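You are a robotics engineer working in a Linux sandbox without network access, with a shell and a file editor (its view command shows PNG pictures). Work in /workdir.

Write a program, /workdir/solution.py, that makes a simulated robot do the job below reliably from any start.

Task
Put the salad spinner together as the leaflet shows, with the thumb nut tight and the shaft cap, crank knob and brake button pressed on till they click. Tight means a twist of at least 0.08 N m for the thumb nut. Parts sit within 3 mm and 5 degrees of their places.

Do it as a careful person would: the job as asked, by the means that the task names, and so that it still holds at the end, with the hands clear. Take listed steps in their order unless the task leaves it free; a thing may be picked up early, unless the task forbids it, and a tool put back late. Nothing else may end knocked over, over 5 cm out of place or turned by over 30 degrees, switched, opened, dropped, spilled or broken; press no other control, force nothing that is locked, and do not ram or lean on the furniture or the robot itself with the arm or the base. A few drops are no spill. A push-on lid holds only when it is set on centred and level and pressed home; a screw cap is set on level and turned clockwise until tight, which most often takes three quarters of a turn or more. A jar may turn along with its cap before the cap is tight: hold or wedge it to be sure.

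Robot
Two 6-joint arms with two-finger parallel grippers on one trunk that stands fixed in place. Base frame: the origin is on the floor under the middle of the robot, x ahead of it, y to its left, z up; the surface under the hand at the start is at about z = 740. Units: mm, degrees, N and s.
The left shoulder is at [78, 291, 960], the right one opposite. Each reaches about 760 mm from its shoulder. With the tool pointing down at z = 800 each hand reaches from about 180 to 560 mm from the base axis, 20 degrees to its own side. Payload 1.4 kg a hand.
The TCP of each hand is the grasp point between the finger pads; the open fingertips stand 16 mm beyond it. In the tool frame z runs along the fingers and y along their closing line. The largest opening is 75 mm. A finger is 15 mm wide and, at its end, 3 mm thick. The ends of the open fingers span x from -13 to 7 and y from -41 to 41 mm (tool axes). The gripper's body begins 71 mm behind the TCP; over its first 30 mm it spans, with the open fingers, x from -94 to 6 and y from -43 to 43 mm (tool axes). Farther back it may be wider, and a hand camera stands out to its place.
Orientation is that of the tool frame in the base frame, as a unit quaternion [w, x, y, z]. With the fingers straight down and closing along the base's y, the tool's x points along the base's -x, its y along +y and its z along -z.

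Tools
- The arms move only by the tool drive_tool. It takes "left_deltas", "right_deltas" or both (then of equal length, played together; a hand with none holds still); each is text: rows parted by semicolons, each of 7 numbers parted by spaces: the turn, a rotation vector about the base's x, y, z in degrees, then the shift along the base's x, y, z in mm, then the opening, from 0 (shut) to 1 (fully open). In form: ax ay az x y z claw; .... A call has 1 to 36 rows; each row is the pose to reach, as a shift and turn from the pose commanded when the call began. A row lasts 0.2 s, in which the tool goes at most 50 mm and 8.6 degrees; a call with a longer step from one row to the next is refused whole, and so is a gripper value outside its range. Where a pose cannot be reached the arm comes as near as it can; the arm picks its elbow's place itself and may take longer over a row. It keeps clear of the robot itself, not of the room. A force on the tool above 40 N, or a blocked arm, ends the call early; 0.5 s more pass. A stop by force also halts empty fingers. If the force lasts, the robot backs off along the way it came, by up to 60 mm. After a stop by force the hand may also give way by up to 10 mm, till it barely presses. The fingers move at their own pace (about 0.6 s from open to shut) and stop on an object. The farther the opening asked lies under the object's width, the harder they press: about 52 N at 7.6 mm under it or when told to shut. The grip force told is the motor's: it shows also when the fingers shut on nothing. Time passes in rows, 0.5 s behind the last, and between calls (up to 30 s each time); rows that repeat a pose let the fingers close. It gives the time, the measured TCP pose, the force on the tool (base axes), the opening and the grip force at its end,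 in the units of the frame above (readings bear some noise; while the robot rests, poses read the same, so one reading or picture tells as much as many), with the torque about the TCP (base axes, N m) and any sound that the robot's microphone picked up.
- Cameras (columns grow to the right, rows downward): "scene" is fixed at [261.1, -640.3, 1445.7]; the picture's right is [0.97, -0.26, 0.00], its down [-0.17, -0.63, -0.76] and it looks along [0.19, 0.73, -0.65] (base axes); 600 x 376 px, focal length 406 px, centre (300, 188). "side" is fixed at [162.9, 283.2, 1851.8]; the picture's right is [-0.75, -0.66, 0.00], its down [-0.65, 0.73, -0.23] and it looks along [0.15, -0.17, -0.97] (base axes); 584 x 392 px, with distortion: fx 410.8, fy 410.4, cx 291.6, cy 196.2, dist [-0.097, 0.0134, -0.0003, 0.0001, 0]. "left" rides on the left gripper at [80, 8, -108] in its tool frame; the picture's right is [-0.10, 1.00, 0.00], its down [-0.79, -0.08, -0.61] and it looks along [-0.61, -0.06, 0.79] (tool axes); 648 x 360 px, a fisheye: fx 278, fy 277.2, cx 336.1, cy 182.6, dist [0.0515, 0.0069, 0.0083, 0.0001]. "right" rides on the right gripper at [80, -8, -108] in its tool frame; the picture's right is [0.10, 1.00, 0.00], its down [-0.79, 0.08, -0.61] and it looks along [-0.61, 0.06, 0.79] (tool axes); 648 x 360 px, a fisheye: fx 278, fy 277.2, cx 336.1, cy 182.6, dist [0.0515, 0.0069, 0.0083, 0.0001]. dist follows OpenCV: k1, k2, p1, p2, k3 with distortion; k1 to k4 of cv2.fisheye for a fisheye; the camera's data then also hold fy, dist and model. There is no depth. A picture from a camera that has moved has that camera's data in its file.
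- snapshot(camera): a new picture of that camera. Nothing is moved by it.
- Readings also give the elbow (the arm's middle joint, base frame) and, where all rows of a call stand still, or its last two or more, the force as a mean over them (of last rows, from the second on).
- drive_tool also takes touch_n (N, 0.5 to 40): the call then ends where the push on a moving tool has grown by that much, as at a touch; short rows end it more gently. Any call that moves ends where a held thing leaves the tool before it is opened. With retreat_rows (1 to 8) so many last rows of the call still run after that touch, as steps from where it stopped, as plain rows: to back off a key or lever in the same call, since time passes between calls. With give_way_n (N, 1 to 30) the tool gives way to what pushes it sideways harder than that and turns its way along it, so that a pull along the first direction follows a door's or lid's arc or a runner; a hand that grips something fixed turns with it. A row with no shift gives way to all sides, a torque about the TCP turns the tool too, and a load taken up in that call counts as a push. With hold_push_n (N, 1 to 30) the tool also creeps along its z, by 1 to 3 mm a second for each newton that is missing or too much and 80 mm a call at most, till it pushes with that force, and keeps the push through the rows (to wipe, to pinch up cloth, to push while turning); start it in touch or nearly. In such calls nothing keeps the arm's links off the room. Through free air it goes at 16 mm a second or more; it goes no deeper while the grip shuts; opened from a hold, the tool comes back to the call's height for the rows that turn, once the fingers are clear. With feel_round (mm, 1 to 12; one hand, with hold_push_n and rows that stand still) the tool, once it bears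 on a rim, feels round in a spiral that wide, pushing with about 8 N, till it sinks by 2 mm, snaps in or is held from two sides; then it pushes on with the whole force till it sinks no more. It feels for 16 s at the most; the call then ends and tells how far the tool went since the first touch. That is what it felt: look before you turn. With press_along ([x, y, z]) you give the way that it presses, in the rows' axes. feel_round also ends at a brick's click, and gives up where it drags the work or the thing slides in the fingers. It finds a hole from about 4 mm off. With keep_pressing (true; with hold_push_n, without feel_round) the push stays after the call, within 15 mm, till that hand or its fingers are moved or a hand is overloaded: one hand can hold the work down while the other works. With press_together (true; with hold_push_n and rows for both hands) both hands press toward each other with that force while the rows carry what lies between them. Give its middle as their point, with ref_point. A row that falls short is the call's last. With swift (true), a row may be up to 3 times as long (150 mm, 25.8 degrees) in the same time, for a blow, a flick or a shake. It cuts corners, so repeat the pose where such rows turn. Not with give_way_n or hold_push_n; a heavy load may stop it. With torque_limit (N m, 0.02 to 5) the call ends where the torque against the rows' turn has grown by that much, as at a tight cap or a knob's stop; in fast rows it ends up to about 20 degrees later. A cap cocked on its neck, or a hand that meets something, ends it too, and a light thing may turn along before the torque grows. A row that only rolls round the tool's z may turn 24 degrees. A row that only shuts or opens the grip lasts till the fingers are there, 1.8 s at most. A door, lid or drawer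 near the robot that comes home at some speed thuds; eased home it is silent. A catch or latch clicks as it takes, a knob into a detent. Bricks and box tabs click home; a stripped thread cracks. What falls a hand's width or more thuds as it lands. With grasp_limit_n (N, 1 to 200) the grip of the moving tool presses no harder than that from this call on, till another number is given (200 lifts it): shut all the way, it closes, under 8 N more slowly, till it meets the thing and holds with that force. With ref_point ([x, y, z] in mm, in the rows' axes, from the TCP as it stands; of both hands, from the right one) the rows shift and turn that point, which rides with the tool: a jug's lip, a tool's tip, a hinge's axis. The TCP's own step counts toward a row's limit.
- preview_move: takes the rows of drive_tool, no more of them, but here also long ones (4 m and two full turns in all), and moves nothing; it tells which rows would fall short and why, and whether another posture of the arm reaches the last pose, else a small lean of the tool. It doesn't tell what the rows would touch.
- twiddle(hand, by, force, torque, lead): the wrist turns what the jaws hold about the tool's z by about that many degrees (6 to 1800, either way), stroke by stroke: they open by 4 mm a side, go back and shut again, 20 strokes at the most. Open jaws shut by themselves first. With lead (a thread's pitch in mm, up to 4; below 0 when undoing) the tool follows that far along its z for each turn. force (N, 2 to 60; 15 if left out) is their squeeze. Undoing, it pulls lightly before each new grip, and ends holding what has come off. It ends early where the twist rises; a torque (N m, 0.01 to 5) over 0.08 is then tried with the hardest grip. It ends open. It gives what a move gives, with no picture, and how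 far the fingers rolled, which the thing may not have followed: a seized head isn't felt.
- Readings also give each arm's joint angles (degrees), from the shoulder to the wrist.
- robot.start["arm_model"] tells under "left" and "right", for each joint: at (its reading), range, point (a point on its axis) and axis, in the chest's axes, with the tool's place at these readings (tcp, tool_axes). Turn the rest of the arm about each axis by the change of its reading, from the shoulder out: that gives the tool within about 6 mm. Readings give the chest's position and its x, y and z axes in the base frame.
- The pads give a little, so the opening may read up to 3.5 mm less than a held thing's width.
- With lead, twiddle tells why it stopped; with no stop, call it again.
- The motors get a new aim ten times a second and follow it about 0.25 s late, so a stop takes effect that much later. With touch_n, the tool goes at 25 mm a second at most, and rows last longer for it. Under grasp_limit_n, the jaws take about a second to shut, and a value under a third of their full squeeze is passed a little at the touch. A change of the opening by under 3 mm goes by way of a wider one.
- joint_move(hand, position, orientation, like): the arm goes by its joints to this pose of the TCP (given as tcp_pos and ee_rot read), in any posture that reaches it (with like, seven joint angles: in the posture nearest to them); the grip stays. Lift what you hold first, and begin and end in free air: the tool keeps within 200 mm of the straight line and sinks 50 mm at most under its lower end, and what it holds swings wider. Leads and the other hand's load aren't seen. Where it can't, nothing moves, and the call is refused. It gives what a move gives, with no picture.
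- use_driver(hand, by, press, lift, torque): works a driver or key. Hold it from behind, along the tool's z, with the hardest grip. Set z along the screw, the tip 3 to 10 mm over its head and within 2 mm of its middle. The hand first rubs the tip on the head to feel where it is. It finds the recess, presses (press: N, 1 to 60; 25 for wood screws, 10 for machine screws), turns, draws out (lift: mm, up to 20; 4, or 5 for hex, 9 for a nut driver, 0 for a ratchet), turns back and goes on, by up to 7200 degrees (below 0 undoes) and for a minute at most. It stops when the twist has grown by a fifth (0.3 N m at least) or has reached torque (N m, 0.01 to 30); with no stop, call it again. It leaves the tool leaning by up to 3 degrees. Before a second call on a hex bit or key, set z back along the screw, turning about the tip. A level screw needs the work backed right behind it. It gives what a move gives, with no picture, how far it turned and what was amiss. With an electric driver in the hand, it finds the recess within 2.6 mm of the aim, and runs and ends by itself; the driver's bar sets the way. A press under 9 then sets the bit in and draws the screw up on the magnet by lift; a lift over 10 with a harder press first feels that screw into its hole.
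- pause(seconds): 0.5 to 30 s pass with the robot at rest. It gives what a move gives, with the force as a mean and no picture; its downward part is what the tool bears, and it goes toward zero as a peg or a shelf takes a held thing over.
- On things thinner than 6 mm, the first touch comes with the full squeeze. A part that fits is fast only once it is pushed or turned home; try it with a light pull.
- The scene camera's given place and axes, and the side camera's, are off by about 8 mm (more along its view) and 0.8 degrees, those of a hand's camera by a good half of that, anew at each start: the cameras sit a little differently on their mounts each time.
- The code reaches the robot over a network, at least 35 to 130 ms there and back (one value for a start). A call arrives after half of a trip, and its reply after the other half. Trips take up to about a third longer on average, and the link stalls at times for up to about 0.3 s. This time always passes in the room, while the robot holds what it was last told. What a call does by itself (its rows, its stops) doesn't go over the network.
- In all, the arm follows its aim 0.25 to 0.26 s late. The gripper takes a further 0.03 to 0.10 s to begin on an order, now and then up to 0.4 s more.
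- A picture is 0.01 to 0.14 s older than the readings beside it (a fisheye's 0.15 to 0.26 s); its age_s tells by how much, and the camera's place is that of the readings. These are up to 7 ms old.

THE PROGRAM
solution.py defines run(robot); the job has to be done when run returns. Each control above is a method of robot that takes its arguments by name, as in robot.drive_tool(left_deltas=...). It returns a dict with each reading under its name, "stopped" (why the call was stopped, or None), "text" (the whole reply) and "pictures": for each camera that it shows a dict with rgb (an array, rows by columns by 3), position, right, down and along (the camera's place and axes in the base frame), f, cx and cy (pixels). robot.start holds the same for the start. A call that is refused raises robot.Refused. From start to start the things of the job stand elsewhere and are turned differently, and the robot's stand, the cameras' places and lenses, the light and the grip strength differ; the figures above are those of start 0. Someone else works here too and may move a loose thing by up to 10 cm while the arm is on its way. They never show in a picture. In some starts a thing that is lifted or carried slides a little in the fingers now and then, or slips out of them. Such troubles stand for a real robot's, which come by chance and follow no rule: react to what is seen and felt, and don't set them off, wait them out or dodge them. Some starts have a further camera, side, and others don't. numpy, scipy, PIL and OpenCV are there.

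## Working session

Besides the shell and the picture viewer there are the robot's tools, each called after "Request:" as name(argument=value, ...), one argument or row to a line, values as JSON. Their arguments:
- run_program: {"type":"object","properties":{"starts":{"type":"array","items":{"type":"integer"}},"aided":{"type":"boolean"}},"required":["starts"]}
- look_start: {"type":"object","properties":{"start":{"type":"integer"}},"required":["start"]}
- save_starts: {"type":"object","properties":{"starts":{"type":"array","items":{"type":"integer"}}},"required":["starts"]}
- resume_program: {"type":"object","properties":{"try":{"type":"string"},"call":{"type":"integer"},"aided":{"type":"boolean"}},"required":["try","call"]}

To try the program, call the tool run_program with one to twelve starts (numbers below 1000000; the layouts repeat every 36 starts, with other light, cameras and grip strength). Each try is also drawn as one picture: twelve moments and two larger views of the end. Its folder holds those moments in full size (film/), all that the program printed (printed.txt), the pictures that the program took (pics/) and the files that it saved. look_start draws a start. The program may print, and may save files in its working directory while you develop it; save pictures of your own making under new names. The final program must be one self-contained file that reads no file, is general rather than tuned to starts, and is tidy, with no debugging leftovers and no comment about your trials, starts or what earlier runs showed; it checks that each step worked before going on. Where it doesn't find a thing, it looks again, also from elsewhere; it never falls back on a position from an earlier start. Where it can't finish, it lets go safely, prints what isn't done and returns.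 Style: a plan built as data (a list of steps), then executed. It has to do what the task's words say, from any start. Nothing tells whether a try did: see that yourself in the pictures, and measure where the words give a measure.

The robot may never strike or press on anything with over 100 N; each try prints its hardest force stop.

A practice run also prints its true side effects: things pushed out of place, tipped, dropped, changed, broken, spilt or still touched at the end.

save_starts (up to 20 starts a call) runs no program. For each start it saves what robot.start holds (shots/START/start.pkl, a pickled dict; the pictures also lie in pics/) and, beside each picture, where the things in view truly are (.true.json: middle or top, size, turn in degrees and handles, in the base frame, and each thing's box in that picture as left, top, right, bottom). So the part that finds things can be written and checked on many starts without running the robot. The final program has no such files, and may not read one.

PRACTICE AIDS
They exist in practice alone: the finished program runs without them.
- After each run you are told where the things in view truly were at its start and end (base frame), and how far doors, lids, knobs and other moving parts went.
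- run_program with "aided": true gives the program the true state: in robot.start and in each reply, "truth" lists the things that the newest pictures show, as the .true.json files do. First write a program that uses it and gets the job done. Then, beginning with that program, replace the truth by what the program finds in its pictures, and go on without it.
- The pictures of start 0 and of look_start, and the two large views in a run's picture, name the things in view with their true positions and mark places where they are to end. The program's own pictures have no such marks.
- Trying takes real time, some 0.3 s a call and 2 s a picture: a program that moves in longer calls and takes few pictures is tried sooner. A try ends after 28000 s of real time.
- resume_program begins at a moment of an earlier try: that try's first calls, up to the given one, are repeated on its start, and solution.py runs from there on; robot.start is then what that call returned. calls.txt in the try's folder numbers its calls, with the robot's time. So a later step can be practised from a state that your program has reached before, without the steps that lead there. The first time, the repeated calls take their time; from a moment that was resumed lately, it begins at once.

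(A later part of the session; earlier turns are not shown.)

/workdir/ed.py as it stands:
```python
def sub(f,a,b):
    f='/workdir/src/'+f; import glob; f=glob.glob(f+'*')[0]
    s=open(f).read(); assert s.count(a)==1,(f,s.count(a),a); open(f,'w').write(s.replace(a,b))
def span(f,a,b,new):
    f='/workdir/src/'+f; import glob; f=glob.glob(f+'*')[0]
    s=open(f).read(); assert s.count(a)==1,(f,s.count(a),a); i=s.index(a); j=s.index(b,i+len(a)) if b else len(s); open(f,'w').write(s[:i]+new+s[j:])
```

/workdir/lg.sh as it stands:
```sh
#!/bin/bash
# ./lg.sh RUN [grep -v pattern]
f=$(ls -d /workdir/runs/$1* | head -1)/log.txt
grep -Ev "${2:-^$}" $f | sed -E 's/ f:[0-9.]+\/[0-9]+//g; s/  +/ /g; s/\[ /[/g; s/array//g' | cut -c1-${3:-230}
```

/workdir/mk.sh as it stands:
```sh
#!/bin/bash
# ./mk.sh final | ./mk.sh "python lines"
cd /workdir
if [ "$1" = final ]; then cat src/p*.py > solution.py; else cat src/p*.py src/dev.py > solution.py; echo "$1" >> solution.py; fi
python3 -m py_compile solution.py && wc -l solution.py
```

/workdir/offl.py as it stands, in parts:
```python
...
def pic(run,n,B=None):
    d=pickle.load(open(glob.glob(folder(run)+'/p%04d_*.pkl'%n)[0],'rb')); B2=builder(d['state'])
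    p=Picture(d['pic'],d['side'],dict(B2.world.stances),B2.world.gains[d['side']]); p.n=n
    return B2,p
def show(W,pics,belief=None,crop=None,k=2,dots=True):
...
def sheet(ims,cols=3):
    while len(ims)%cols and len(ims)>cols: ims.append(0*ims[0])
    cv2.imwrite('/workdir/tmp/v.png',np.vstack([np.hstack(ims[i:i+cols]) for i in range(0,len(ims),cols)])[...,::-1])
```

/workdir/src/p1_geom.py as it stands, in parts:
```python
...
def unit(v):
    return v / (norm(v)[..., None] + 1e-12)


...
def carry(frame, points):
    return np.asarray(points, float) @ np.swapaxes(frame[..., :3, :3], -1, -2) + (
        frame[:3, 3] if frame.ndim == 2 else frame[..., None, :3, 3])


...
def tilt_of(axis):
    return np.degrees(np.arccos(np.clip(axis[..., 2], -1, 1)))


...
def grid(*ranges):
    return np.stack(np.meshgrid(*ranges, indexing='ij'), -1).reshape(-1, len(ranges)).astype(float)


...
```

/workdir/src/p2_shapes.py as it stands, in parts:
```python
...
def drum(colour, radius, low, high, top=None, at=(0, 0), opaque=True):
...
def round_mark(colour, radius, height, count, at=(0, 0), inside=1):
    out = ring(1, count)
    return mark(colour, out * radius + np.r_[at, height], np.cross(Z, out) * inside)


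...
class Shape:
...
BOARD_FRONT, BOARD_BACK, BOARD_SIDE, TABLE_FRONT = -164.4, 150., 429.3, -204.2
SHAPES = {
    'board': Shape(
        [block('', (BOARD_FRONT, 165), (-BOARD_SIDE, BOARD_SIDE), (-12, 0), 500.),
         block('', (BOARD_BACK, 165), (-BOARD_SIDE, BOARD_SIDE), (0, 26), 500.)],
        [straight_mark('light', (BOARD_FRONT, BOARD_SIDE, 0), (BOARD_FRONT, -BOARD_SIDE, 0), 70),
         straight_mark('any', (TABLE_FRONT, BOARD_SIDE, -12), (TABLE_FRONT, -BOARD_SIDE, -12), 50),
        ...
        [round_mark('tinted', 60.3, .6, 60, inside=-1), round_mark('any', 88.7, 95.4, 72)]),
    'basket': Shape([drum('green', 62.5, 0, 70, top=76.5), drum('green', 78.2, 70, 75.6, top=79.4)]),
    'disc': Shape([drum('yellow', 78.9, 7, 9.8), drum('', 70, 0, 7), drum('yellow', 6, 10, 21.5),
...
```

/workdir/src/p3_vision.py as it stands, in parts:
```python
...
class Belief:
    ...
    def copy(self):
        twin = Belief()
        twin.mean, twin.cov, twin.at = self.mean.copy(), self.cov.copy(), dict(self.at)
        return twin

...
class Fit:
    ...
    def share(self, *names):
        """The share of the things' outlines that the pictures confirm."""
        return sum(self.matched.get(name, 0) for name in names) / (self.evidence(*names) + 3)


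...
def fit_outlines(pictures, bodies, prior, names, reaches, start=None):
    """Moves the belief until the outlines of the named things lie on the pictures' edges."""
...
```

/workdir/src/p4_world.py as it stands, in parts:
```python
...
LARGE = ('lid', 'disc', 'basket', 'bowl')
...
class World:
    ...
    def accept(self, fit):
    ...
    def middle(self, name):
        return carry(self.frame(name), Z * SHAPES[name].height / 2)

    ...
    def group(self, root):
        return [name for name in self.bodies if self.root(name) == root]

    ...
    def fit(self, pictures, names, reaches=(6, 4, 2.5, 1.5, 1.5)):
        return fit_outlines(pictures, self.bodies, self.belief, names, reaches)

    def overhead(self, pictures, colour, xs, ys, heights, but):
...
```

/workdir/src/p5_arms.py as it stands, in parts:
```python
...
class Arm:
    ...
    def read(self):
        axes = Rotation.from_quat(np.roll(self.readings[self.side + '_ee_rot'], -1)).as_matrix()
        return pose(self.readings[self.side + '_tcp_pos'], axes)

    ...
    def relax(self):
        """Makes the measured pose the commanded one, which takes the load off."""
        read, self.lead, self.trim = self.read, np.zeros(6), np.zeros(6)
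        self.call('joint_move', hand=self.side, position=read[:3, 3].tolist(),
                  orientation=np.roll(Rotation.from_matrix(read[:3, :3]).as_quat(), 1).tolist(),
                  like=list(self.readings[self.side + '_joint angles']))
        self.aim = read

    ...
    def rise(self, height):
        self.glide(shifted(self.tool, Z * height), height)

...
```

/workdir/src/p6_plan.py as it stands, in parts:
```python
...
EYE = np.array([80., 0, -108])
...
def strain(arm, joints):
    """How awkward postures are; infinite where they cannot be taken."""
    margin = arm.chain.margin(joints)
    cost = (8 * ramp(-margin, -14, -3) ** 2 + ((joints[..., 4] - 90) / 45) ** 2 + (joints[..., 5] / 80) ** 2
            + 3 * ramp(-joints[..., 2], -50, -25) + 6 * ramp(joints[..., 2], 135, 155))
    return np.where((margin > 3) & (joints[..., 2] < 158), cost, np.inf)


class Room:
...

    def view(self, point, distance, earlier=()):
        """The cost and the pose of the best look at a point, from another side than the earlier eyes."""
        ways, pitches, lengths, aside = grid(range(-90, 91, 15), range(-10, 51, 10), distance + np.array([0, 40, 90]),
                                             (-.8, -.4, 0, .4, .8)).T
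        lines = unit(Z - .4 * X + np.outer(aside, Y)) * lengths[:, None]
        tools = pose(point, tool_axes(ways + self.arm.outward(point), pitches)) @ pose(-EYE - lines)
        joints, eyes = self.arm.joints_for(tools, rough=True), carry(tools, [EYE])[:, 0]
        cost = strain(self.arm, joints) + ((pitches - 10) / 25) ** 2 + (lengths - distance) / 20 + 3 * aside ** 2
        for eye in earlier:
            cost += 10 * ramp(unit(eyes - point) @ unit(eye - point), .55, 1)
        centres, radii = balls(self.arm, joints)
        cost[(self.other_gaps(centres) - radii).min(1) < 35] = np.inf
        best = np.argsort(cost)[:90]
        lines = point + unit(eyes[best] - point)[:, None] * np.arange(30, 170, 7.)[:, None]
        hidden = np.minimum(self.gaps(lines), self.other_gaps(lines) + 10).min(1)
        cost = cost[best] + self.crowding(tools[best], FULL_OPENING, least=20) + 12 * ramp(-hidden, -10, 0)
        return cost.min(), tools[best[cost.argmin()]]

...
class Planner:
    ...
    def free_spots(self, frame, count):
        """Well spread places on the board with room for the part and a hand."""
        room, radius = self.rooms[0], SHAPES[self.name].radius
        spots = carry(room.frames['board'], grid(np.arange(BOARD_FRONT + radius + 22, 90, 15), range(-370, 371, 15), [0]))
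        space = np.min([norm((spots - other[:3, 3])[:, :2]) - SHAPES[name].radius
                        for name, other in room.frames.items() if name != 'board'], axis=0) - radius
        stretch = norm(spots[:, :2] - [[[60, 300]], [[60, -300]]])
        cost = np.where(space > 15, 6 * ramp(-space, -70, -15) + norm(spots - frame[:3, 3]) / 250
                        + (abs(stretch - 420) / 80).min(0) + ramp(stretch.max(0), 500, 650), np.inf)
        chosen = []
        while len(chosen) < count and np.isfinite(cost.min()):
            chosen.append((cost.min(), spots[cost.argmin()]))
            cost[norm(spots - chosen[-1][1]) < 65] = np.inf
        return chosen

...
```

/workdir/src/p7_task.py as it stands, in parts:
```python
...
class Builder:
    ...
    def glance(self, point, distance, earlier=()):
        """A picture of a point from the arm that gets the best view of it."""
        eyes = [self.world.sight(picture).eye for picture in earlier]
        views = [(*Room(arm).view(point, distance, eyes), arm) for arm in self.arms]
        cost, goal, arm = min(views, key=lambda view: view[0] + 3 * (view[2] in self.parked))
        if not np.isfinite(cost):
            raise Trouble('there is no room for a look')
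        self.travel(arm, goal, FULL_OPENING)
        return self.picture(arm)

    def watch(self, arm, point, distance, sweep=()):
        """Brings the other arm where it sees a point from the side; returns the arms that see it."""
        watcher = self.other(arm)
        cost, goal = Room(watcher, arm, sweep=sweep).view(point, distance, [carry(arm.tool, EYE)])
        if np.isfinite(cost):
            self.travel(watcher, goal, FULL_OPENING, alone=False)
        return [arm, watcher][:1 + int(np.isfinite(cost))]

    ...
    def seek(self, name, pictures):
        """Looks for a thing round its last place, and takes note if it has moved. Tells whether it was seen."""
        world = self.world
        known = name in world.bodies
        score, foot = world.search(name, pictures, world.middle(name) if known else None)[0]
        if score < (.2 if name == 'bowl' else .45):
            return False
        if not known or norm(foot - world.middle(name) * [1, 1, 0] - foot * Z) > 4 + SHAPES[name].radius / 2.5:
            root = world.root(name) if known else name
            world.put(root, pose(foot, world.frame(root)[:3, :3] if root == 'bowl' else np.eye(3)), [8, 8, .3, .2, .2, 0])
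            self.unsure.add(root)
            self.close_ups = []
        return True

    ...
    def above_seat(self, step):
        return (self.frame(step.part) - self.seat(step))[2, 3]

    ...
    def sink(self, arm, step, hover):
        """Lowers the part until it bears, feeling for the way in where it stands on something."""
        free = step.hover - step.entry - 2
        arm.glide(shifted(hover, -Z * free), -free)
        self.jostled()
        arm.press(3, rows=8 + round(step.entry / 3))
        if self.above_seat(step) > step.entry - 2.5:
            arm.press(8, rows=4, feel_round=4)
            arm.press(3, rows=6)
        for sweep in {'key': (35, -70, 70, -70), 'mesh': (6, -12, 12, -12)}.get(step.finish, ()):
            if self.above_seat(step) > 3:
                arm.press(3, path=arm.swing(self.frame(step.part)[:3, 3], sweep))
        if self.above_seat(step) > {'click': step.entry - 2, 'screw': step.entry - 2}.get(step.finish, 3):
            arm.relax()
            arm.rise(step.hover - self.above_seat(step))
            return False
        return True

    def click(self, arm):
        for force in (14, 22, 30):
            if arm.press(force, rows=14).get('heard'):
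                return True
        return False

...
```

View /workdir/tmp/v.png

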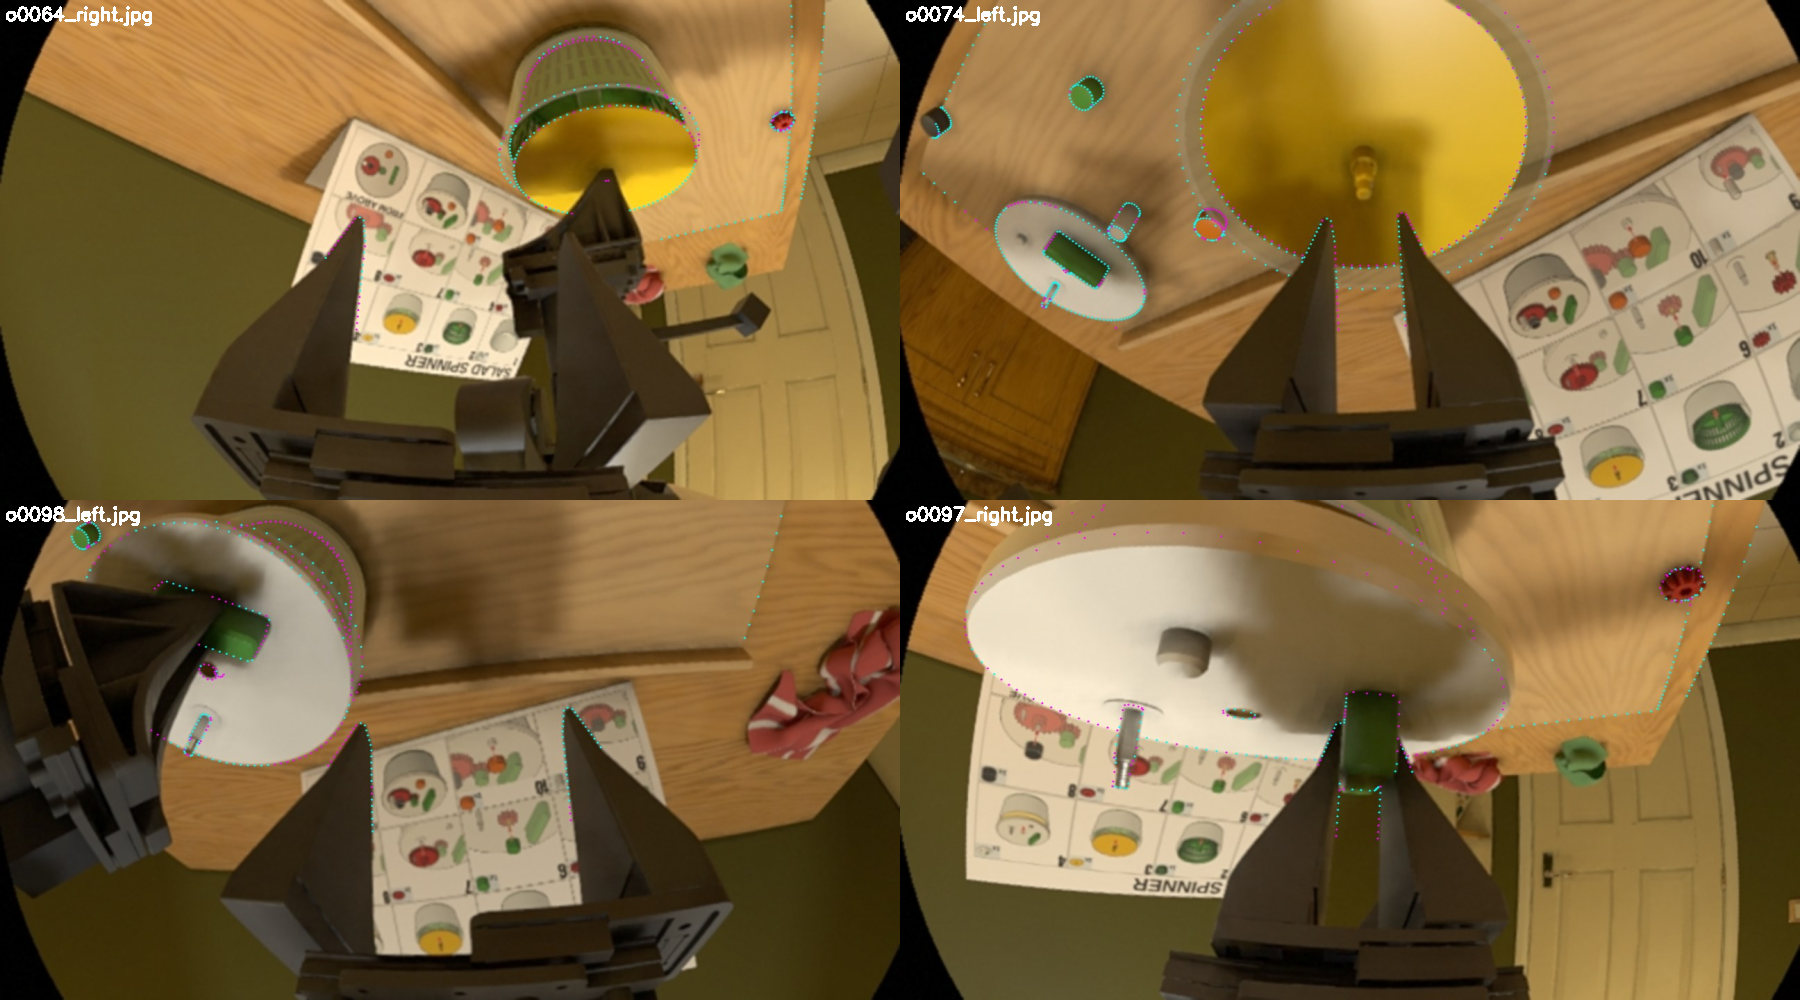

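```bash
cd /workdir && cat > tmp/a3.py <<'E'
exec(open('/workdir/offl.py').read())
SHAPES['bowl']=Shape([drum('any', 76, 0, 95, top=88.7, opaque=False), drum('white', 15.8, 7.2, 8.4)],[round_mark('tinted', 60.3, .6, 60, inside=-1), round_mark('any', 88.7, 95.4, 72)])
ims=[]
for n in (64,75,98,123,125,135):
    B,p=pic('022',n); B.world.bodies['bowl'].rest[:3,3]=[488.6,163.1,752] 
    if n>100: B.world.accept(B.world.fit([p],['board','disc']))
    ims+=show(B.world,[p],crop=B.world.middle('bowl'),k=3)
sheet(ims)
E
python3 tmp/a3.py
```

```text
(no output)
```

View /workdir/tmp/v.png

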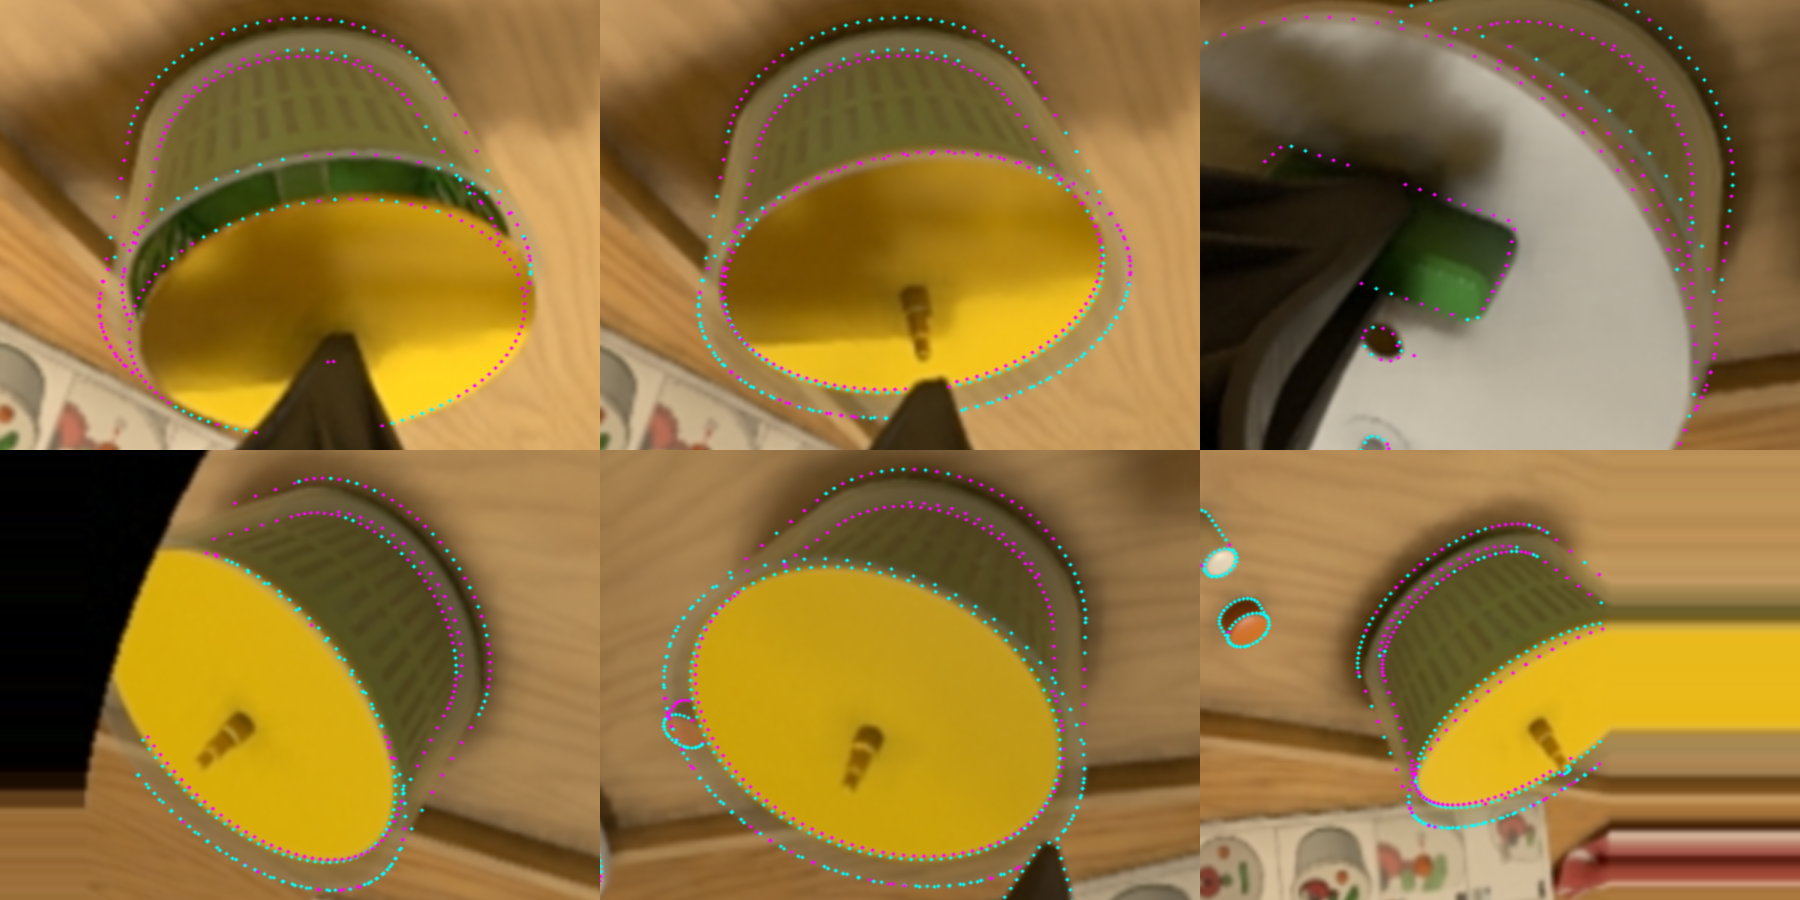

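```bash
cd /workdir && cat > tmp/a3.py <<'E'
exec(open('/workdir/offl.py').read())
data=[]
for n in (64,75,98,80,82,123,125,127,129,133,135,137,139):
    B,p=pic('022',n); B.world.bodies['bowl'].rest[:3,3]=[488.6,163.1,752] 
    if n>100: B.world.accept(B.world.fit([p],['board','disc']))
    data.append((B.world,p))
def sc(name,shift=0):
    m=e=0; out=[]
    for W,p in data:
        old=W.bodies['bowl'].rest.copy(); W.bodies['bowl'].rest[0,3]+=shift;W.bodies['bowl'].rest[1,3]+=shift
        f=W.fit([p],[name],(2.5,1.5) if not shift else (6,4,2.5,1.5,1.5)); m+=f.matched.get(name,0); e+=f.expected.get(name,0); out.append(round(float(f.share(name)),2)); W.bodies['bowl'].rest=old
    return round(m/e,2),out
for col in('any','tinted'):
  for r,z,t in ((71,0,88.7),(72.5,0,88.7),(74,0,88.7),(72.5,3,88.7),(74,3,88.7),(72.5,0,87.5),(74,3,87.5)):
    SHAPES['bowl']=Shape([drum(col, r, z, 95, top=t, opaque=False)])
    print(col,r,z,t,sc('bowl'))
  print('shifted',sc('bowl',20))
for col in('any','tinted','green'):
  for r,z,t in ((62.5,0,76.5),(64,0,76.5),(65.5,0,76.5),(64,0,78)):
    SHAPES['basket']=Shape([drum(col, r, z, 70, top=t)])
    print(col,r,z,t,sc('basket'))
E
python3 tmp/a3.py
```

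```text
any 71 0 88.7 (np.float64(0.62), [0.55, 0.55, 0.62, 0.69, 0.54, 0.63, 0.66, 0.45, 0.64, 0.0, 0.55, 0.33, 0.54])
any 72.5 0 88.7 (np.float64(0.68), [0.28, 0.54, 0.74, 0.82, 0.6, 0.74, 0.72, 0.62, 0.66, 0.0, 0.65, 0.37, 0.58])
any 74 0 88.7 (np.float64(0.65), [0.32, 0.55, 0.57, 0.76, 0.57, 0.64, 0.65, 0.65, 0.66, 0.0, 0.66, 0.41, 0.6])
any 72.5 3 88.7 (np.float64(0.68), [0.57, 0.63, 0.74, 0.81, 0.61, 0.58, 0.71, 0.52, 0.66, 0.0, 0.57, 0.41, 0.58])
any 74 3 88.7 (np.float64(0.67), [0.29, 0.62, 0.8, 0.79, 0.62, 0.76, 0.68, 0.58, 0.66, 0.0, 0.5, 0.44, 0.6])
any 72.5 0 87.5 (np.float64(0.58), [0.37, 0.49, 0.71, 0.61, 0.56, 0.62, 0.58, 0.5, 0.41, 0.0, 0.61, 0.31, 0.48])
any 74 3 87.5 (np.float64(0.57), [0.3, 0.56, 0.74, 0.63, 0.52, 0.65, 0.56, 0.45, 0.42, 0.0, 0.5, 0.41, 0.51])
shifted (np.float64(0.26), [0.33, 0.31, 0.25, 0.22, 0.21, 0.3, 0.24, 0.19, 0.14, 0.0, 0.24, 0.04, 0.2])
tinted 71 0 88.7 (np.float64(0.26), [0.28, 0.2, 0.42, 0.17, 0.1, 0.36, 0.25, 0.18, 0.07, 0.0, 0.46, 0.36, 0.27])
tinted 72.5 0 88.7 (np.float64(0.29), [0.21, 0.2, 0.4, 0.17, 0.1, 0.45, 0.32, 0.33, 0.08, 0.0, 0.53, 0.38, 0.28])
tinted 74 0 88.7 (np.float64(0.28), [0.3, 0.19, 0.36, 0.15, 0.12, 0.33, 0.25, 0.35, 0.07, 0.0, 0.55, 0.44, 0.28])
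tinted 72.5 3 88.7 (np.float64(0.27), [0.28, 0.26, 0.45, 0.17, 0.1, 0.34, 0.3, 0.2, 0.07, 0.0, 0.38, 0.43, 0.3])
tinted 74 3 88.7 (np.float64(0.29), [0.23, 0.27, 0.39, 0.17, 0.12, 0.47, 0.28, 0.3, 0.07, 0.0, 0.43, 0.44, 0.29])
tinted 72.5 0 87.5 (np.float64(0.29), [0.22, 0.2, 0.42, 0.21, 0.13, 0.45, 0.31, 0.32, 0.07, 0.0, 0.53, 0.42, 0.25])
tinted 74 3 87.5 (np.float64(0.29), [0.2, 0.25, 0.43, 0.23, 0.11, 0.45, 0.28, 0.28, 0.08, 0.0, 0.43, 0.42, 0.28])
shifted (np.float64(0.11), [0.14, 0.11, 0.06, 0.11, 0.13, 0.11, 0.09, 0.12, 0.02, 0.0, 0.14, 0.02, 0.08])
any 62.5 0 76.5 (np.float64(0.7), [0.47, 0.73, 0.68, 0.0, 0.51, 0.68, 0.67, 0.6, 0.0, 0.0, 0.62, 0.0, 0.58])
any 64 0 76.5 (np.float64(0.78), [0.41, 0.77, 0.72, 0.43, 0.5, 0.76, 0.67, 0.74, 0.0, 0.0, 0.83, 0.0, 0.76])
any 65.5 0 76.5 (np.float64(0.6), [0.43, 0.72, 0.56, 0.38, 0.57, 0.43, 0.23, 0.48, 0.0, 0.0, 0.77, 0.0, 0.57])
any 64 0 78 (np.float64(0.79), [0.42, 0.8, 0.71, 0.46, 0.56, 0.75, 0.66, 0.76, 0.0, 0.0, 0.86, 0.0, 0.8])
tinted 62.5 0 76.5 (np.float64(0.68), [0.47, 0.73, 0.68, 0.0, 0.55, 0.73, 0.72, 0.65, 0.0, 0.0, 0.65, 0.0, 0.6])
tinted 64 0 76.5 (np.float64(0.78), [0.44, 0.81, 0.74, 0.62, 0.56, 0.79, 0.72, 0.8, 0.0, 0.0, 0.87, 0.0, 0.81])
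tinted 65.5 0 76.5 (np.float64(0.63), [0.5, 0.75, 0.68, 0.45, 0.65, 0.5, 0.29, 0.56, 0.0, 0.0, 0.81, 0.0, 0.64])
tinted 64 0 78 (np.float64(0.8), [0.51, 0.83, 0.72, 0.64, 0.65, 0.78, 0.71, 0.83, 0.0, 0.0, 0.91, 0.0, 0.85])
green 62.5 0 76.5 (np.float64(0.16), [0.16, 0.08, 0.06, 0.0, 0.05, 0.2, 0.07, 0.11, 0.0, 0.0, 0.4, 0.0, 0.12])
green 64 0 76.5 (np.float64(0.19), [0.16, 0.08, 0.06, 0.05, 0.06, 0.22, 0.08, 0.13, 0.0, 0.0, 0.53, 0.0, 0.16])
green 65.5 0 76.5 (np.float64(0.15), [0.13, 0.08, 0.03, 0.02, 0.07, 0.12, 0.03, 0.07, 0.0, 0.0, 0.49, 0.0, 0.13])
green 64 0 78 (np.float64(0.18), [0.14, 0.08, 0.06, 0.05, 0.05, 0.21, 0.08, 0.13, 0.0, 0.0, 0.54, 0.0, 0.16])
```

```bash
cd /workdir && python3 - <<'E'
exec(open('/workdir/ed.py').read())
sub('p2',"Shape([drum('green', 62.5, 0, 70, top=76.5), drum('green', 78.2, 70, 75.6, top=79.4)])","Shape([drum('tinted', 63.6, 0, 70, top=77.2), drum('tinted', 78.2, 70, 75.6, top=79.4)])")
sub('p4',"""        return fit_outlines(pictures, self.bodies, self.belief, names, reaches)
""","""        names = [name for name in names if name != 'bowl' or self.group(name) == [name]]
        return fit_outlines(pictures, self.bodies, self.belief, names, reaches)
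""")
sub('p6',"def view(self, point, distance, earlier=()):","def view(self, point, distance, elevation, earlier=()):")
sub('p6',"""        cost = strain(self.arm, joints) + ((pitches - 10) / 25) ** 2 + (lengths - distance) / 20 + 3 * aside ** 2
""","""        cost = (strain(self.arm, joints) + ((90 - tilt_of(unit(eyes - point)) - elevation) / 13) ** 2
                + (lengths - distance) / 20 + 3 * aside ** 2)
""")
sub('p7',"view(point, distance, eyes)","view(point, distance, 55, eyes)")
sub('p7',"view(point, distance, [carry(arm.tool, EYE)])","view(point, distance, 30, [carry(arm.tool, EYE)])")
sub('p6',"""        spots = carry(room.frames['board'], grid(np.arange(BOARD_FRONT + radius + 22, 90, 15), range(-370, 371, 15), [0]))
""","""        low, high = np.array([BOARD_FRONT, -BOARD_SIDE]) + radius + 22, np.array([BOARD_BACK, BOARD_SIDE]) - radius - 22
        spots = carry(room.frames['board'], grid(*(np.arange(a, b, 15) for a, b in zip(low, high)), [0]))
""")
sub('p7',"if score < (.2 if name == 'bowl' else .45):","if score < {'bowl': .2}.get(name, .3 if name in LARGE else .45):")
span('p7',"        if self.above_seat(step) > {'click'","    def click","""        height = self.above_seat(step)
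        if -5 < height < (step.entry - 2 if step.finish in ('click', 'screw') else 3):
            return True
        arm.relax()
        arm.rise(step.hover - height)
        return False

""")
E
./mk.sh "RESUME=('022_start0','lid')"
```

```text
2055 solution.py
```

Request:
resume_program(
  try="runs/022_start0",
  call=75,
  aided=true,
)

```text
start 0: the program ran to its end; ended at 705 s after 269 calls; force stops 0; side effects: none; picture: runs/023_start0/film.png
truly, at the start (base frame, mm): spinner basket middle [507.0, 367.0, 790.0], turned -90.0 degrees; drive disc middle [327.0, 518.0, 773.0], turned -177.0 degrees; spinner lid middle [482.0, -200.0, 773.0], turned -83.0 degrees; small gear middle [296.0, 314.0, 758.0], turned 37.0 degrees; crank wheel middle [285.0, 71.0, 764.0], turned 42.0 degrees; shaft cap middle [381.0, -3.0, 760.0], turned 55.0 degrees; thumb nut middle [287.0, -163.0, 760.0], turned 10.0 degrees; crank knob middle [477.0, -69.0, 768.0], turned 129.0 degrees; brake button middle [526.0, -7.0, 759.0], turned -41.0 degrees; spinner bowl middle [492.0, 162.0, 799.0], turned -90.0 degrees; spinner board middle [447.0, 162.0, 759.0], turned -90.0 degrees
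truly, at the end (base frame, mm): spinner basket middle [493.0, 161.0, 798.0], turned -128.0 degrees; drive disc middle [494.0, 161.0, 850.0], turned 114.0 degrees; spinner lid middle [493.0, 161.0, 860.0], turned -39.0 degrees; small gear middle [494.0, 161.0, 856.0], turned 56.0 degrees; crank wheel middle [529.0, 131.0, 863.0], turned 49.0 degrees; shaft cap middle [494.0, 161.0, 871.0], turned 84.0 degrees; thumb nut middle [529.0, 132.0, 886.0], turned 83.0 degrees; crank knob middle [477.0, -69.0, 768.0], turned 129.0 degrees; brake button middle [526.0, -7.0, 759.0], turned -41.0 degrees; spinner bowl middle [493.0, 162.0, 799.0], turned -90.0 degrees; spinner board middle [447.0, 162.0, 759.0], turned -90.0 degrees; spinner leaflet middle [785.0, 289.0, 873.0], turned -77.0 degrees
gear: the left arm does not reach
wheel: the left arm did not get through
wheel: the right arm did not get through
Traceback (most recent call last):
  File "solution.py", line 2049, in run
    try: (EXPERIMENT or final_run)(P)
         ~~~~~~~~~~~~~~~~~~~~~~~~~^^^
  File "solution.py", line 1932, in run
    builder.carry_out(step)
    ~~~~~~~~~~~~~~~~~^^^^^^
  File "solution.py", line 1974, in g
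    r=f(self,*a,**k)
  File "solution.py", line 1919, in carry_out
    self.tighten(step)
    ~~~~~~~~~~~~^^^^^^
  File "solution.py", line 1974, in g
    r=f(self,*a,**k)
  File "solution.py", line 1860, in tighten
    arm.settle(shifted(first, 24 * Z), 1)
    ~~~~~~~~~~^^^^^^^^^^^^^^^^^^^^^^^^^^^
  File "solution.py", line 1974, in g
    r=f(self,*a,**k)
  File "solution.py", line 1111, in settle
    self.follow(goal - np.outer([1, 1, .7, .45, .25, .1, .02, 0], back))
    ~~~~~~~~~~~^^^^^^^^^^^^^^^^^^^^^^^^^^^^^^^^^^^^^^^^^^^^^^^^^^^^^^^^^
  File "solution.py", line 1088, in follow
    raise Trouble(f'the {self.side} arm did not get through')
          ~~~~~~~^^^^^^^^^^^^^^^^^^^^^^^^^^^^^^^^^^^^^^^^^^^^
  File "solution.py", line 2032, in trouble
    if D.troubles>MAXT: raise RuntimeError('too many troubles')
                        ^^^^^^^^^^^^^^^^^^^^^^^^^^^^^^^^^^^^^^^
RuntimeError: too many troubles
calls 344 pics 54 real 912s
```

```bash
cd /workdir; ./lg.sh 023
```

```text
[75 0s] == checkpoint lid call 75
[80 12s] update ['l'] lid:0.82/162 board:0.75/17
[82 20s] update ['l'] lid:0.87/99 board:0.84/37
[82 20s] choose bowl 0.00 lead 0.85
[82 21s] located bowl E[488. 162. 799.6] y-0 t0.5 T[492, 162, 799] y-90 t0
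[82 21s] move lid right last cost 4.94 site (-47.5, 0.0, 20) pick [22. 30. 127. -20. 98. 11.] pitch 42 goal [488. 162. 839.] [51. 56. 53. 26. 88. -1.] pitch 42 tilt 0 yaw -38
[87 38s] update ['r'] lid:0.61/137 disc:0.60/52 basket:0.81/63
[89 43s] settled [-0.8 -0.2 -1.1] trim [-0.03 -0.06 -0.39 0.47 0.03 0.12]
[91 47s] fingers 0 15.70 tool [465.9 -156.5 780.5]
[92 51s] took lid E[475.4 -203.1 810.7] y-83 t1.7 T[478, -201, 809] y-83 t1 w 15.60
[96 74s] watch 2 [530.4 277.9 964.3] [-6. 31. 72. 57. 52. -62.]
[98 78s] update ['r', 'l'] disc:0.34/56 basket:0.38/39 board:0.83/62
[98 79s] choose lid 0.54 lead 0.45
[98 79s] in hand lid E[481.3 156.7 887.3] y-37 t2.3 T[484, 157, 888] y-38 t3 miss [-8.4 -6.3 26.7] | bowl E[488.8 162.5 799.7] y-0 t0.5 T[492, 162, 799] y-90 t0
[102 97s] settled [0.3 -0. -1.2] trim [-0.01 -0.16 -1.29 -0.38 0.32 -0.35]
[104 101s] update ['r', 'l'] disc:0.34/62 board:0.83/61 basket:0.40/38
[104 101s] in hand lid E[490.4 161.2 901.2] y-37 t0.8 T[493, 162, 902] y-38 t1 miss [1. -1.7 40.5] | bowl E[488.9 162.7 799.7] y-0 t0.5 T[492, 162, 799] y-90 t0
[105 106s] settled [-0.1 -0.7 -0.4] trim [-0.01 -0.16 -1.29 -0.38 0.32 -0.35]
[107 120s] press 3 {} off [0.6 -1.3 -0.8] F [1.0, 1.0, 1.9] w 15.60 T[493, 163, 861] y-38 t0
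[112 134s] update ['r', 'l'] disc:0.30/56 board:0.84/73 basket:0.31/10
[112 134s] choose lid 0.59 lead 0.59
[112 134s] checked lid E[489.2 163.5 860.7] y-37 t0.5 T[492, 163, 860] y-38 t0
[112 134s] == checkpoint gear call 112
[117 155s] update ['l'] lid:0.65/14 board:0.83/64
[119 160s] update ['l'] lid:0.81/27 basket:0.71/31 board:0.83/44
[119 161s] choose gear 0.78 lead 0.32
[119 161s] located gear E[292.6 314.7 758.5] y19 t0.1 T[296, 314, 758] y37 t0
[119 162s] move gear left last cost 2.76 site (0, 0, 7.5) pick [-4. 20. 135. 22. 89. 1.] pitch 0 goal [488. 162. 852.] [21. 53. 51. 73. 89. -24.] pitch 1 tilt 1 yaw -31
[121 168s] update ['l'] lid:0.70/13 basket:0.71/28 board:0.77/53 gear:0.69/32
[123 173s] settled [-0.5 0.1 0.3] trim [0.03 -0.06 -0.37 0.3 -0.06 -0.03]
[125 178s] fingers 0 27.60 tool [292.9 313.9 770.6]
[126 180s] took gear E[296. 313.7 790.7] y19 t0.4 T[299, 313, 790] y37 t0 w 27.60
[131 206s] watch 2 [390.4 58.5 958.4] [47. 15. 105. 9. 89. 0.]
[133 209s] update ['l', 'r'] lid:0.56/273 disc:0.24/43 board:0.89/79 basket:0.56/20
[133 210s] choose gear 0.51 lead 0.45
[133 210s] in hand gear E[487.6 162.1 887.6] y-34 t8.0 T[491, 161, 885] y-13 t1 miss [-0.4 -1.4 29.8] | disc E[488.3 162.7 851.4] y-68 t0.8 T[492, 162, 850] y115 t0
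[133 211s] TROUBLE the left arm does not reach
[144 244s] update ['l'] lid:0.59/17 basket:0.79/32 board:0.71/9
[147 251s] update ['l'] board:0.78/24
[147 251s] choose gear 0.80 lead 0.43
[147 252s] located gear E[465.1 428.4 758.2] y-3 t0.1 T[469, 427, 758] y51 t0
[147 252s] move gear left last cost 3.38 site (0, 0, 7.5) pick [-19. 34. 112. 7. 86. -5.] pitch 24 goal [488. 163. 852.] [18. 28. 95. 30. 90. 4.] pitch 23 tilt 1 yaw -31
[150 259s] update ['l'] lid:0.83/25 basket:0.69/34 board:0.64/9 gear:0.67/29
[152 263s] settled [0.3 -0.6 0.4] trim [-0.05 -0.14 -0.13 0.06 -0.01 0.22]
[154 267s] fingers 0 27.70 tool [459.6 426.3 770.1]
[155 269s] took gear E[465.5 427. 791.8] y-3 t0.2 T[467, 427, 791] y51 t1 w 27.70
[161 290s] watch 2 [461.9 42.7 985.5] [35. 37. 59. 49. 63. -35.]
[163 293s] update ['l', 'r'] lid:0.61/276 disc:0.52/37 board:0.88/59 basket:0.49/14
[163 293s] in hand gear E[485.2 160.9 883.5] y-33 t3.3 T[489, 161, 882] y23 t2 miss [-3.3 -1.8 25.7] | disc E[488.2 162.7 851.3] y-68 t0.8 T[492, 162, 850] y115 t0
[165 301s] settled [0.2 -0.3 -0.6] trim [-0.03 0.23 -0.64 0.48 0.08 0.05]
[166 303s] update ['l'] lid:0.50/126 disc:0.38/18 board:0.73/9
[166 303s] in hand gear E[488.8 162.8 885.3] y-33 t1.8 T[492, 163, 884] y23 t1 miss [0.4 0.1 27.4] | disc E[488.2 162.7 851.4] y-68 t0.8 T[492, 162, 850] y115 t0
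[168 316s] press 3 {} off [3. -0.6 8.7] F [0.1, -0.2, 4.1] w 27.70 T[494, 161, 866] y23 t3
[169 324s] press 3 {} turn off [1.3 -0.2 -0.7] F [-1.1, 0.3, 1.8] w 27.70 T[493, 162, 857] y57 t2
[174 333s] update ['l', 'r'] lid:0.55/283 disc:0.50/49 board:0.89/59 basket:0.52/12
[174 333s] choose gear 0.68 lead 0.68
[174 334s] checked gear E[488.4 160.9 857.8] y3 t0.8 T[493, 161, 856] y57 t0
[174 334s] == checkpoint cap call 174
[178 344s] update ['r'] basket:0.87/36 board:0.85/50
[181 352s] update ['r'] lid:0.78/38 basket:0.76/37 board:0.77/27
[181 352s] choose cap 0.90 lead 0.42
[181 352s] located cap E[377.1 -3.3 759.7] y-0 t0.4 T[381, -3, 760] y55 t0
[181 352s] move cap left last cost 2.74 site (0, 0, 8) pick [44. 42. 96. 22. 89. 1.] pitch 16 goal [488. 161. 864.] [18. 35. 80. 47. 90. 4.] pitch 15 tilt 1 yaw 29
[187 369s] update ['l'] lid:0.69/23 basket:0.72/32 board:0.74/27 cap:0.76/40
[189 374s] settled [0.2 -0.3 0.1] trim [0. -0.08 -0.3 0.1 0.11 0.11]
[191 379s] fingers 0 19.00 tool [374.7 -2.9 770.8]
[192 382s] took cap E[376.1 -5.8 796.8] y0 t1.0 T[381, -6, 796] y55 t1 w 19.00
[197 401s] watch 2 [390.7 57.5 959.5] [47. 14. 105. 9. 89. 0.]
[199 404s] update ['l', 'r'] lid:0.48/262 disc:0.03/39 board:0.88/54 gear:0.80/58 basket:0.63/20
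[199 404s] in hand cap E[487.8 160.1 886.7] y29 t3.2 T[492, 159, 886] y84 t1 miss [-1. -1.2 14.5] | disc E[488.2 161.5 851.2] y-68 t0.8 T[493, 162, 850] y115 t0
[202 414s] settled [-0.2 -0.3 -0.6] trim [0.02 0.19 -0.65 0.46 0.11 0.16]
[203 416s] update ['l'] lid:0.50/120 disc:0.02/10 board:0.73/9 gear:0.71/27
[203 416s] in hand cap E[489.2 161.7 887.8] y29 t0.8 T[493, 162, 888] y84 t1 miss [0.8 0.4 15.6] | disc E[488.3 161.5 851.2] y-68 t0.8 T[493, 162, 850] y115 t0
[205 423s] settled [-0.1 -0.4 -1.3] trim [-0.03 0.09 -0.6 0.42 0.04 -0.03]
[207 434s] press 3 {} off [2. -1.1 -0.3] F [0.6, -0.4, 4.0] w 19.00 T[494, 160, 872] y84 t2
[208 448s] reply ['heard: snap']
[208 448s] press 14 {} off [2.7 -1.3 -3.3] F [-1.6, 1.4, 15.2] w 19.00 T[494, 160, 871] y84 t2
[213 459s] update ['l', 'r'] lid:0.61/265 board:0.87/54 gear:0.79/52 disc:0.02/10 basket:0.54/20
[213 459s] choose cap 0.80 lead 0.80
[213 459s] checked cap E[489.5 161.3 872.2] y29 t0.8 T[493, 161, 871] y84 t0
[213 459s] == checkpoint wheel call 213
[217 470s] update ['r'] lid:0.69/23 basket:0.68/38 board:0.52/13
[220 478s] update ['r'] lid:0.45/12 board:0.88/52
[220 479s] choose wheel 0.50 lead 0.45
[220 479s] located wheel E[276.8 72.9 764.8] y132 t7.9 T[285, 71, 764] y42 t0
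[220 479s] move wheel left last cost 3.87 site (0, 0, 18) pick [48. 15. 140. -1. 95. 17.] pitch 24 goal [527. 133. 851.] [20. 46. 61. 54. 90. 5.] pitch 15 tilt 1 yaw 149
[225 500s] reply ["left hand out of reach, approached as far as the arm can: row 12 (row 12: the arm would meet the robot's body; short by 4.0 mm and 0.0 degrees)"]
[225 500s] TROUBLE the left arm did not get through
[225 500s] move wheel left last cost 5.47 site (0, 0, 18) pick [48. 33. 110. 36. 90. 2.] pitch 3 goal [527. 133. 851.] [29. 52. 55. 70. 99. -91.] pitch 10 tilt 1 yaw 59
[228 506s] update ['l'] lid:0.76/33 disc:0.00/17 basket:0.85/45 board:0.64/15 wheel:0.37/92 gear:0.58/12
[230 512s] settled [-0.3 -0.3 -0.1] trim [0.02 -0.15 -0.18 0.06 0.05 0.05]
[232 519s] fingers 0 16.80 tool [277.6 71.7 782.1]
[233 523s] took wheel E[278.9 70.7 796.4] y132 t8.5 T[285, 66, 795] y42 t3 w 16.80
[239 552s] reply ['right hand out of reach, approached as far as the arm can: row 10 (row 10: the arm would meet the other arm; short by 7.0 mm and 1.0 degrees)']
[239 552s] TROUBLE the right arm did not get through
[252 603s] update ['l'] lid:0.66/17 basket:0.78/32 board:0.71/9
[255 611s] update ['l'] board:0.80/26
[255 611s] choose wheel 0.28 lead 0.28
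[259 625s] update ['l'] basket:0.87/22 board:0.87/37
[259 626s] choose wheel 0.72 lead 0.72
[259 626s] located wheel E[459.6 435.2 763.9] y107 t0.1 T[463, 434, 764] y107 t0
[259 626s] move wheel left last cost 5.11 site (0, 0, 18) pick [-14. 32. 114. 9. 112. 45.] pitch 31 goal [526. 133. 851.] [22. 32. 88. 27. 100. 19.] pitch 31 tilt 1 yaw 43
[263 638s] update ['l'] board:0.84/19 wheel:0.56/77
[264 641s] settled [-0.7 -0.6 -1.5] trim [0. 0. 0. 0. 0. 0.]
[266 650s] fingers 0 16.70 tool [455.6 432.1 779.7]
[267 653s] took wheel E[457.1 436.1 796.7] y107 t0.4 T[462, 435, 797] y107 t0 w 16.70
[273 682s] watch 2 [554. -12.7 984.6] [26. 48. 41. 53. 69. -25.]
[275 686s] update ['l', 'r'] lid:0.60/191 board:0.85/50 gear:0.78/50 cap:0.75/59 basket:0.73/34
[275 686s] in hand wheel E[525.6 132. 897.4] y44 t1.8 T[529, 132, 897] y43 t1 miss [-1.3 -0.7 34.8] | lid E[491.4 160.8 860.6] y-39 t0.7 T[493, 161, 860] y-38 t0
[278 699s] settled [-0.4 -0.3 -1.2] trim [-0.05 0.07 -0.82 0.52 0.01 -0.03]
[280 702s] update ['l', 'r'] lid:0.61/199 gear:0.78/53 cap:0.80/65 basket:0.73/35 board:0.86/46
[280 702s] in hand wheel E[525.8 131.8 900.9] y50 t1.3 T[529, 132, 900] y49 t0 miss [-1. -0.9 38.4] | lid E[491.4 160.8 860.6] y-39 t0.8 T[493, 161, 860] y-38 t0
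[282 712s] settled [-0.3 -0.2 1.3] trim [0.01 -0.2 -0.59 0.19 0.1 0.08]
[284 728s] press 3 {} off [0.2 -0.1 0.4] F [-0.9, 0.0, 4.4] w 16.70 T[529, 132, 863] y49 t1
[289 741s] update ['l', 'r'] lid:0.65/226 gear:0.77/42 cap:0.81/78 basket:0.73/34 board:0.86/47
[289 741s] choose wheel 0.77 lead 0.77
[289 741s] checked wheel E[526.6 132.1 862.4] y49 t0.9 T[530, 132, 863] y49 t0
[289 741s] == checkpoint nut call 289
[294 756s] update ['r'] basket:0.76/15 board:0.91/92
[297 763s] update ['r'] board:0.73/23
[297 764s] choose nut 0.86 lead 0.44
[297 764s] located nut E[282.6 -162.8 760.3] y-0 t0.1 T[287, -163, 760] y10 t0
[297 764s] move nut left last cost 0.90 site (0, 0, 8.5) pick [65. 58. 64. 38. 90. 7.] pitch 16 goal [527. 132. 871.] [20. 48. 55. 61. 98. 34.] pitch 15 tilt 1 yaw 73
[304 787s] update ['l'] board:0.52/18 nut:0.76/47
[306 792s] settled [0. -0.4 0.1] trim [-0.04 -0.02 -0.36 0.26 0.06 0.05]
[308 799s] fingers 0 22.70 tool [282.3 -161. 770.9]
[309 802s] took nut E[284.4 -163.9 795. ] y-0 t0.2 T[287, -164, 794] y10 t0 w 22.70
[314 823s] watch 2 [486.5 -2.3 971.4] [27. 28. 81. 28. 55. -34.]
[316 827s] update ['l', 'r'] lid:0.58/224 board:0.82/55 wheel:0.73/138 gear:0.75/45 cap:0.75/81 disc:0.04/7 basket:0.60/20
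[316 828s] in hand nut E[524.9 130. 899.9] y73 t2.1 T[528, 130, 899] y83 t1 miss [-2.1 -2.3 20.5] | lid E[491.6 160.5 860.6] y-39 t0.9 T[493, 161, 860] y-38 t0
[320 842s] settled [-0.1 -0.1 0.4] trim [-0.07 0.08 -0.36 0.05 -0.09 -0.04]
[321 844s] update ['l'] lid:0.56/91 wheel:0.71/53 gear:0.64/22 cap:0.66/40
[321 844s] in hand nut E[527.5 134.2 897.3] y73 t1.3 T[530, 134, 897] y83 t1 miss [0.6 2.1 18. ] | lid E[491.6 160.5 860.5] y-39 t1.0 T[493, 161, 860] y-38 t0
[322 848s] settled [0.5 0.2 0.9] trim [-0.07 0.08 -0.36 0.05 -0.09 -0.04]
[323 850s] update ['l'] lid:0.56/91 wheel:0.75/54 gear:0.66/21 cap:0.70/40
[323 850s] in hand nut E[528.1 132. 897.9] y73 t0.5 T[530, 132, 898] y83 t1 miss [1.3 -0.1 18.6] | lid E[491.6 160.6 860.5] y-39 t1.0 T[493, 161, 860] y-38 t0
[324 854s] settled [0.1 -0.1 -0. ] trim [-0.07 0.08 -0.36 0.05 -0.09 -0.04]
[326 866s] press 3 {} off [0.1 0.1 5.5] F [2.5, -1.3, 2.8] w 22.70 T[529, 132, 886] y83 t0
[331 877s] update ['l', 'r'] lid:0.64/206 board:0.88/56 wheel:0.75/132 gear:0.73/47 cap:0.81/80 disc:0.00/7 basket:0.58/19
[331 877s] choose nut 0.70 lead 0.70
[331 877s] checked nut E[526.6 131.4 884.9] y73 t1.1 T[529, 132, 886] y83 t0
[331 877s] == checkpoint tighten call 331
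[331 877s] strokes left 14.00 (162, 'pitch 16')
[331 877s] strokes right 33.87 (66, 'pitch 47')
[338 899s] watch 2 [579.9 -53.5 943. ] [22. 35. 78. 16. 73. -14.]
[340 903s] update ['l', 'r'] lid:0.60/219 board:0.80/48 wheel:0.71/137 gear:0.78/44 cap:0.80/73 nut:0.70/92 disc:0.01/22 basket:0.76/44
[344 912s] reply ['left hand out of reach, approached as far as the arm can: row 1 (row 1: joint 4 at its end (1 is at the shoulder); short by 7.0 mm and 2.0 degrees)']
[344 912s] TROUBLE the left arm did not get through
Traceback (most recent call last):
 File "solution.py", line 2049, in run
 try: (EXPERIMENT or final_run)(P)
 ~~~~~~~~~~~~~~~~~~~~~~~~~^^^
 File "solution.py", line 1932, in run
 builder.carry_out(step)
 ~~~~~~~~~~~~~~~~~^^^^^^
 File "solution.py", line 1974, in g
 r=f(self,*a,**k)
 File "solution.py", line 1919, in carry_out
 self.tighten(step)
 ~~~~~~~~~~~~^^^^^^
 File "solution.py", line 1974, in g
 r=f(self,*a,**k)
 File "solution.py", line 1860, in tighten
 arm.settle(shifted(first, 24 * Z), 1)
 ~~~~~~~~~~^^^^^^^^^^^^^^^^^^^^^^^^^^^
 File "solution.py", line 1974, in g
 r=f(self,*a,**k)
 File "solution.py", line 1111, in settle
 self.follow(goal - np.outer([1, 1, .7, .45, .25, .1, .02, 0], back))
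 ~~~~~~~~~~~^^^^^^^^^^^^^^^^^^^^^^^^^^^^^^^^^^^^^^^^^^^^^^^^^^^^^^^^^
 File "solution.py", line 1088, in follow
 raise Trouble(f'the {self.side} arm did not get through')
 ~~~~~~~^^^^^^^^^^^^^^^^^^^^^^^^^^^^^^^^^^^^^^^^^^^^
 File "solution.py", line 2032, in trouble
 if D.troubles>MAXT: raise RuntimeError('too many troubles')
 ^^^^^^^^^^^^^^^^^^^^^^^^^^^^^^^^^^^^^^^
RuntimeError: too many troubles
[344 912s] END pics 54 cpu 26.24
```

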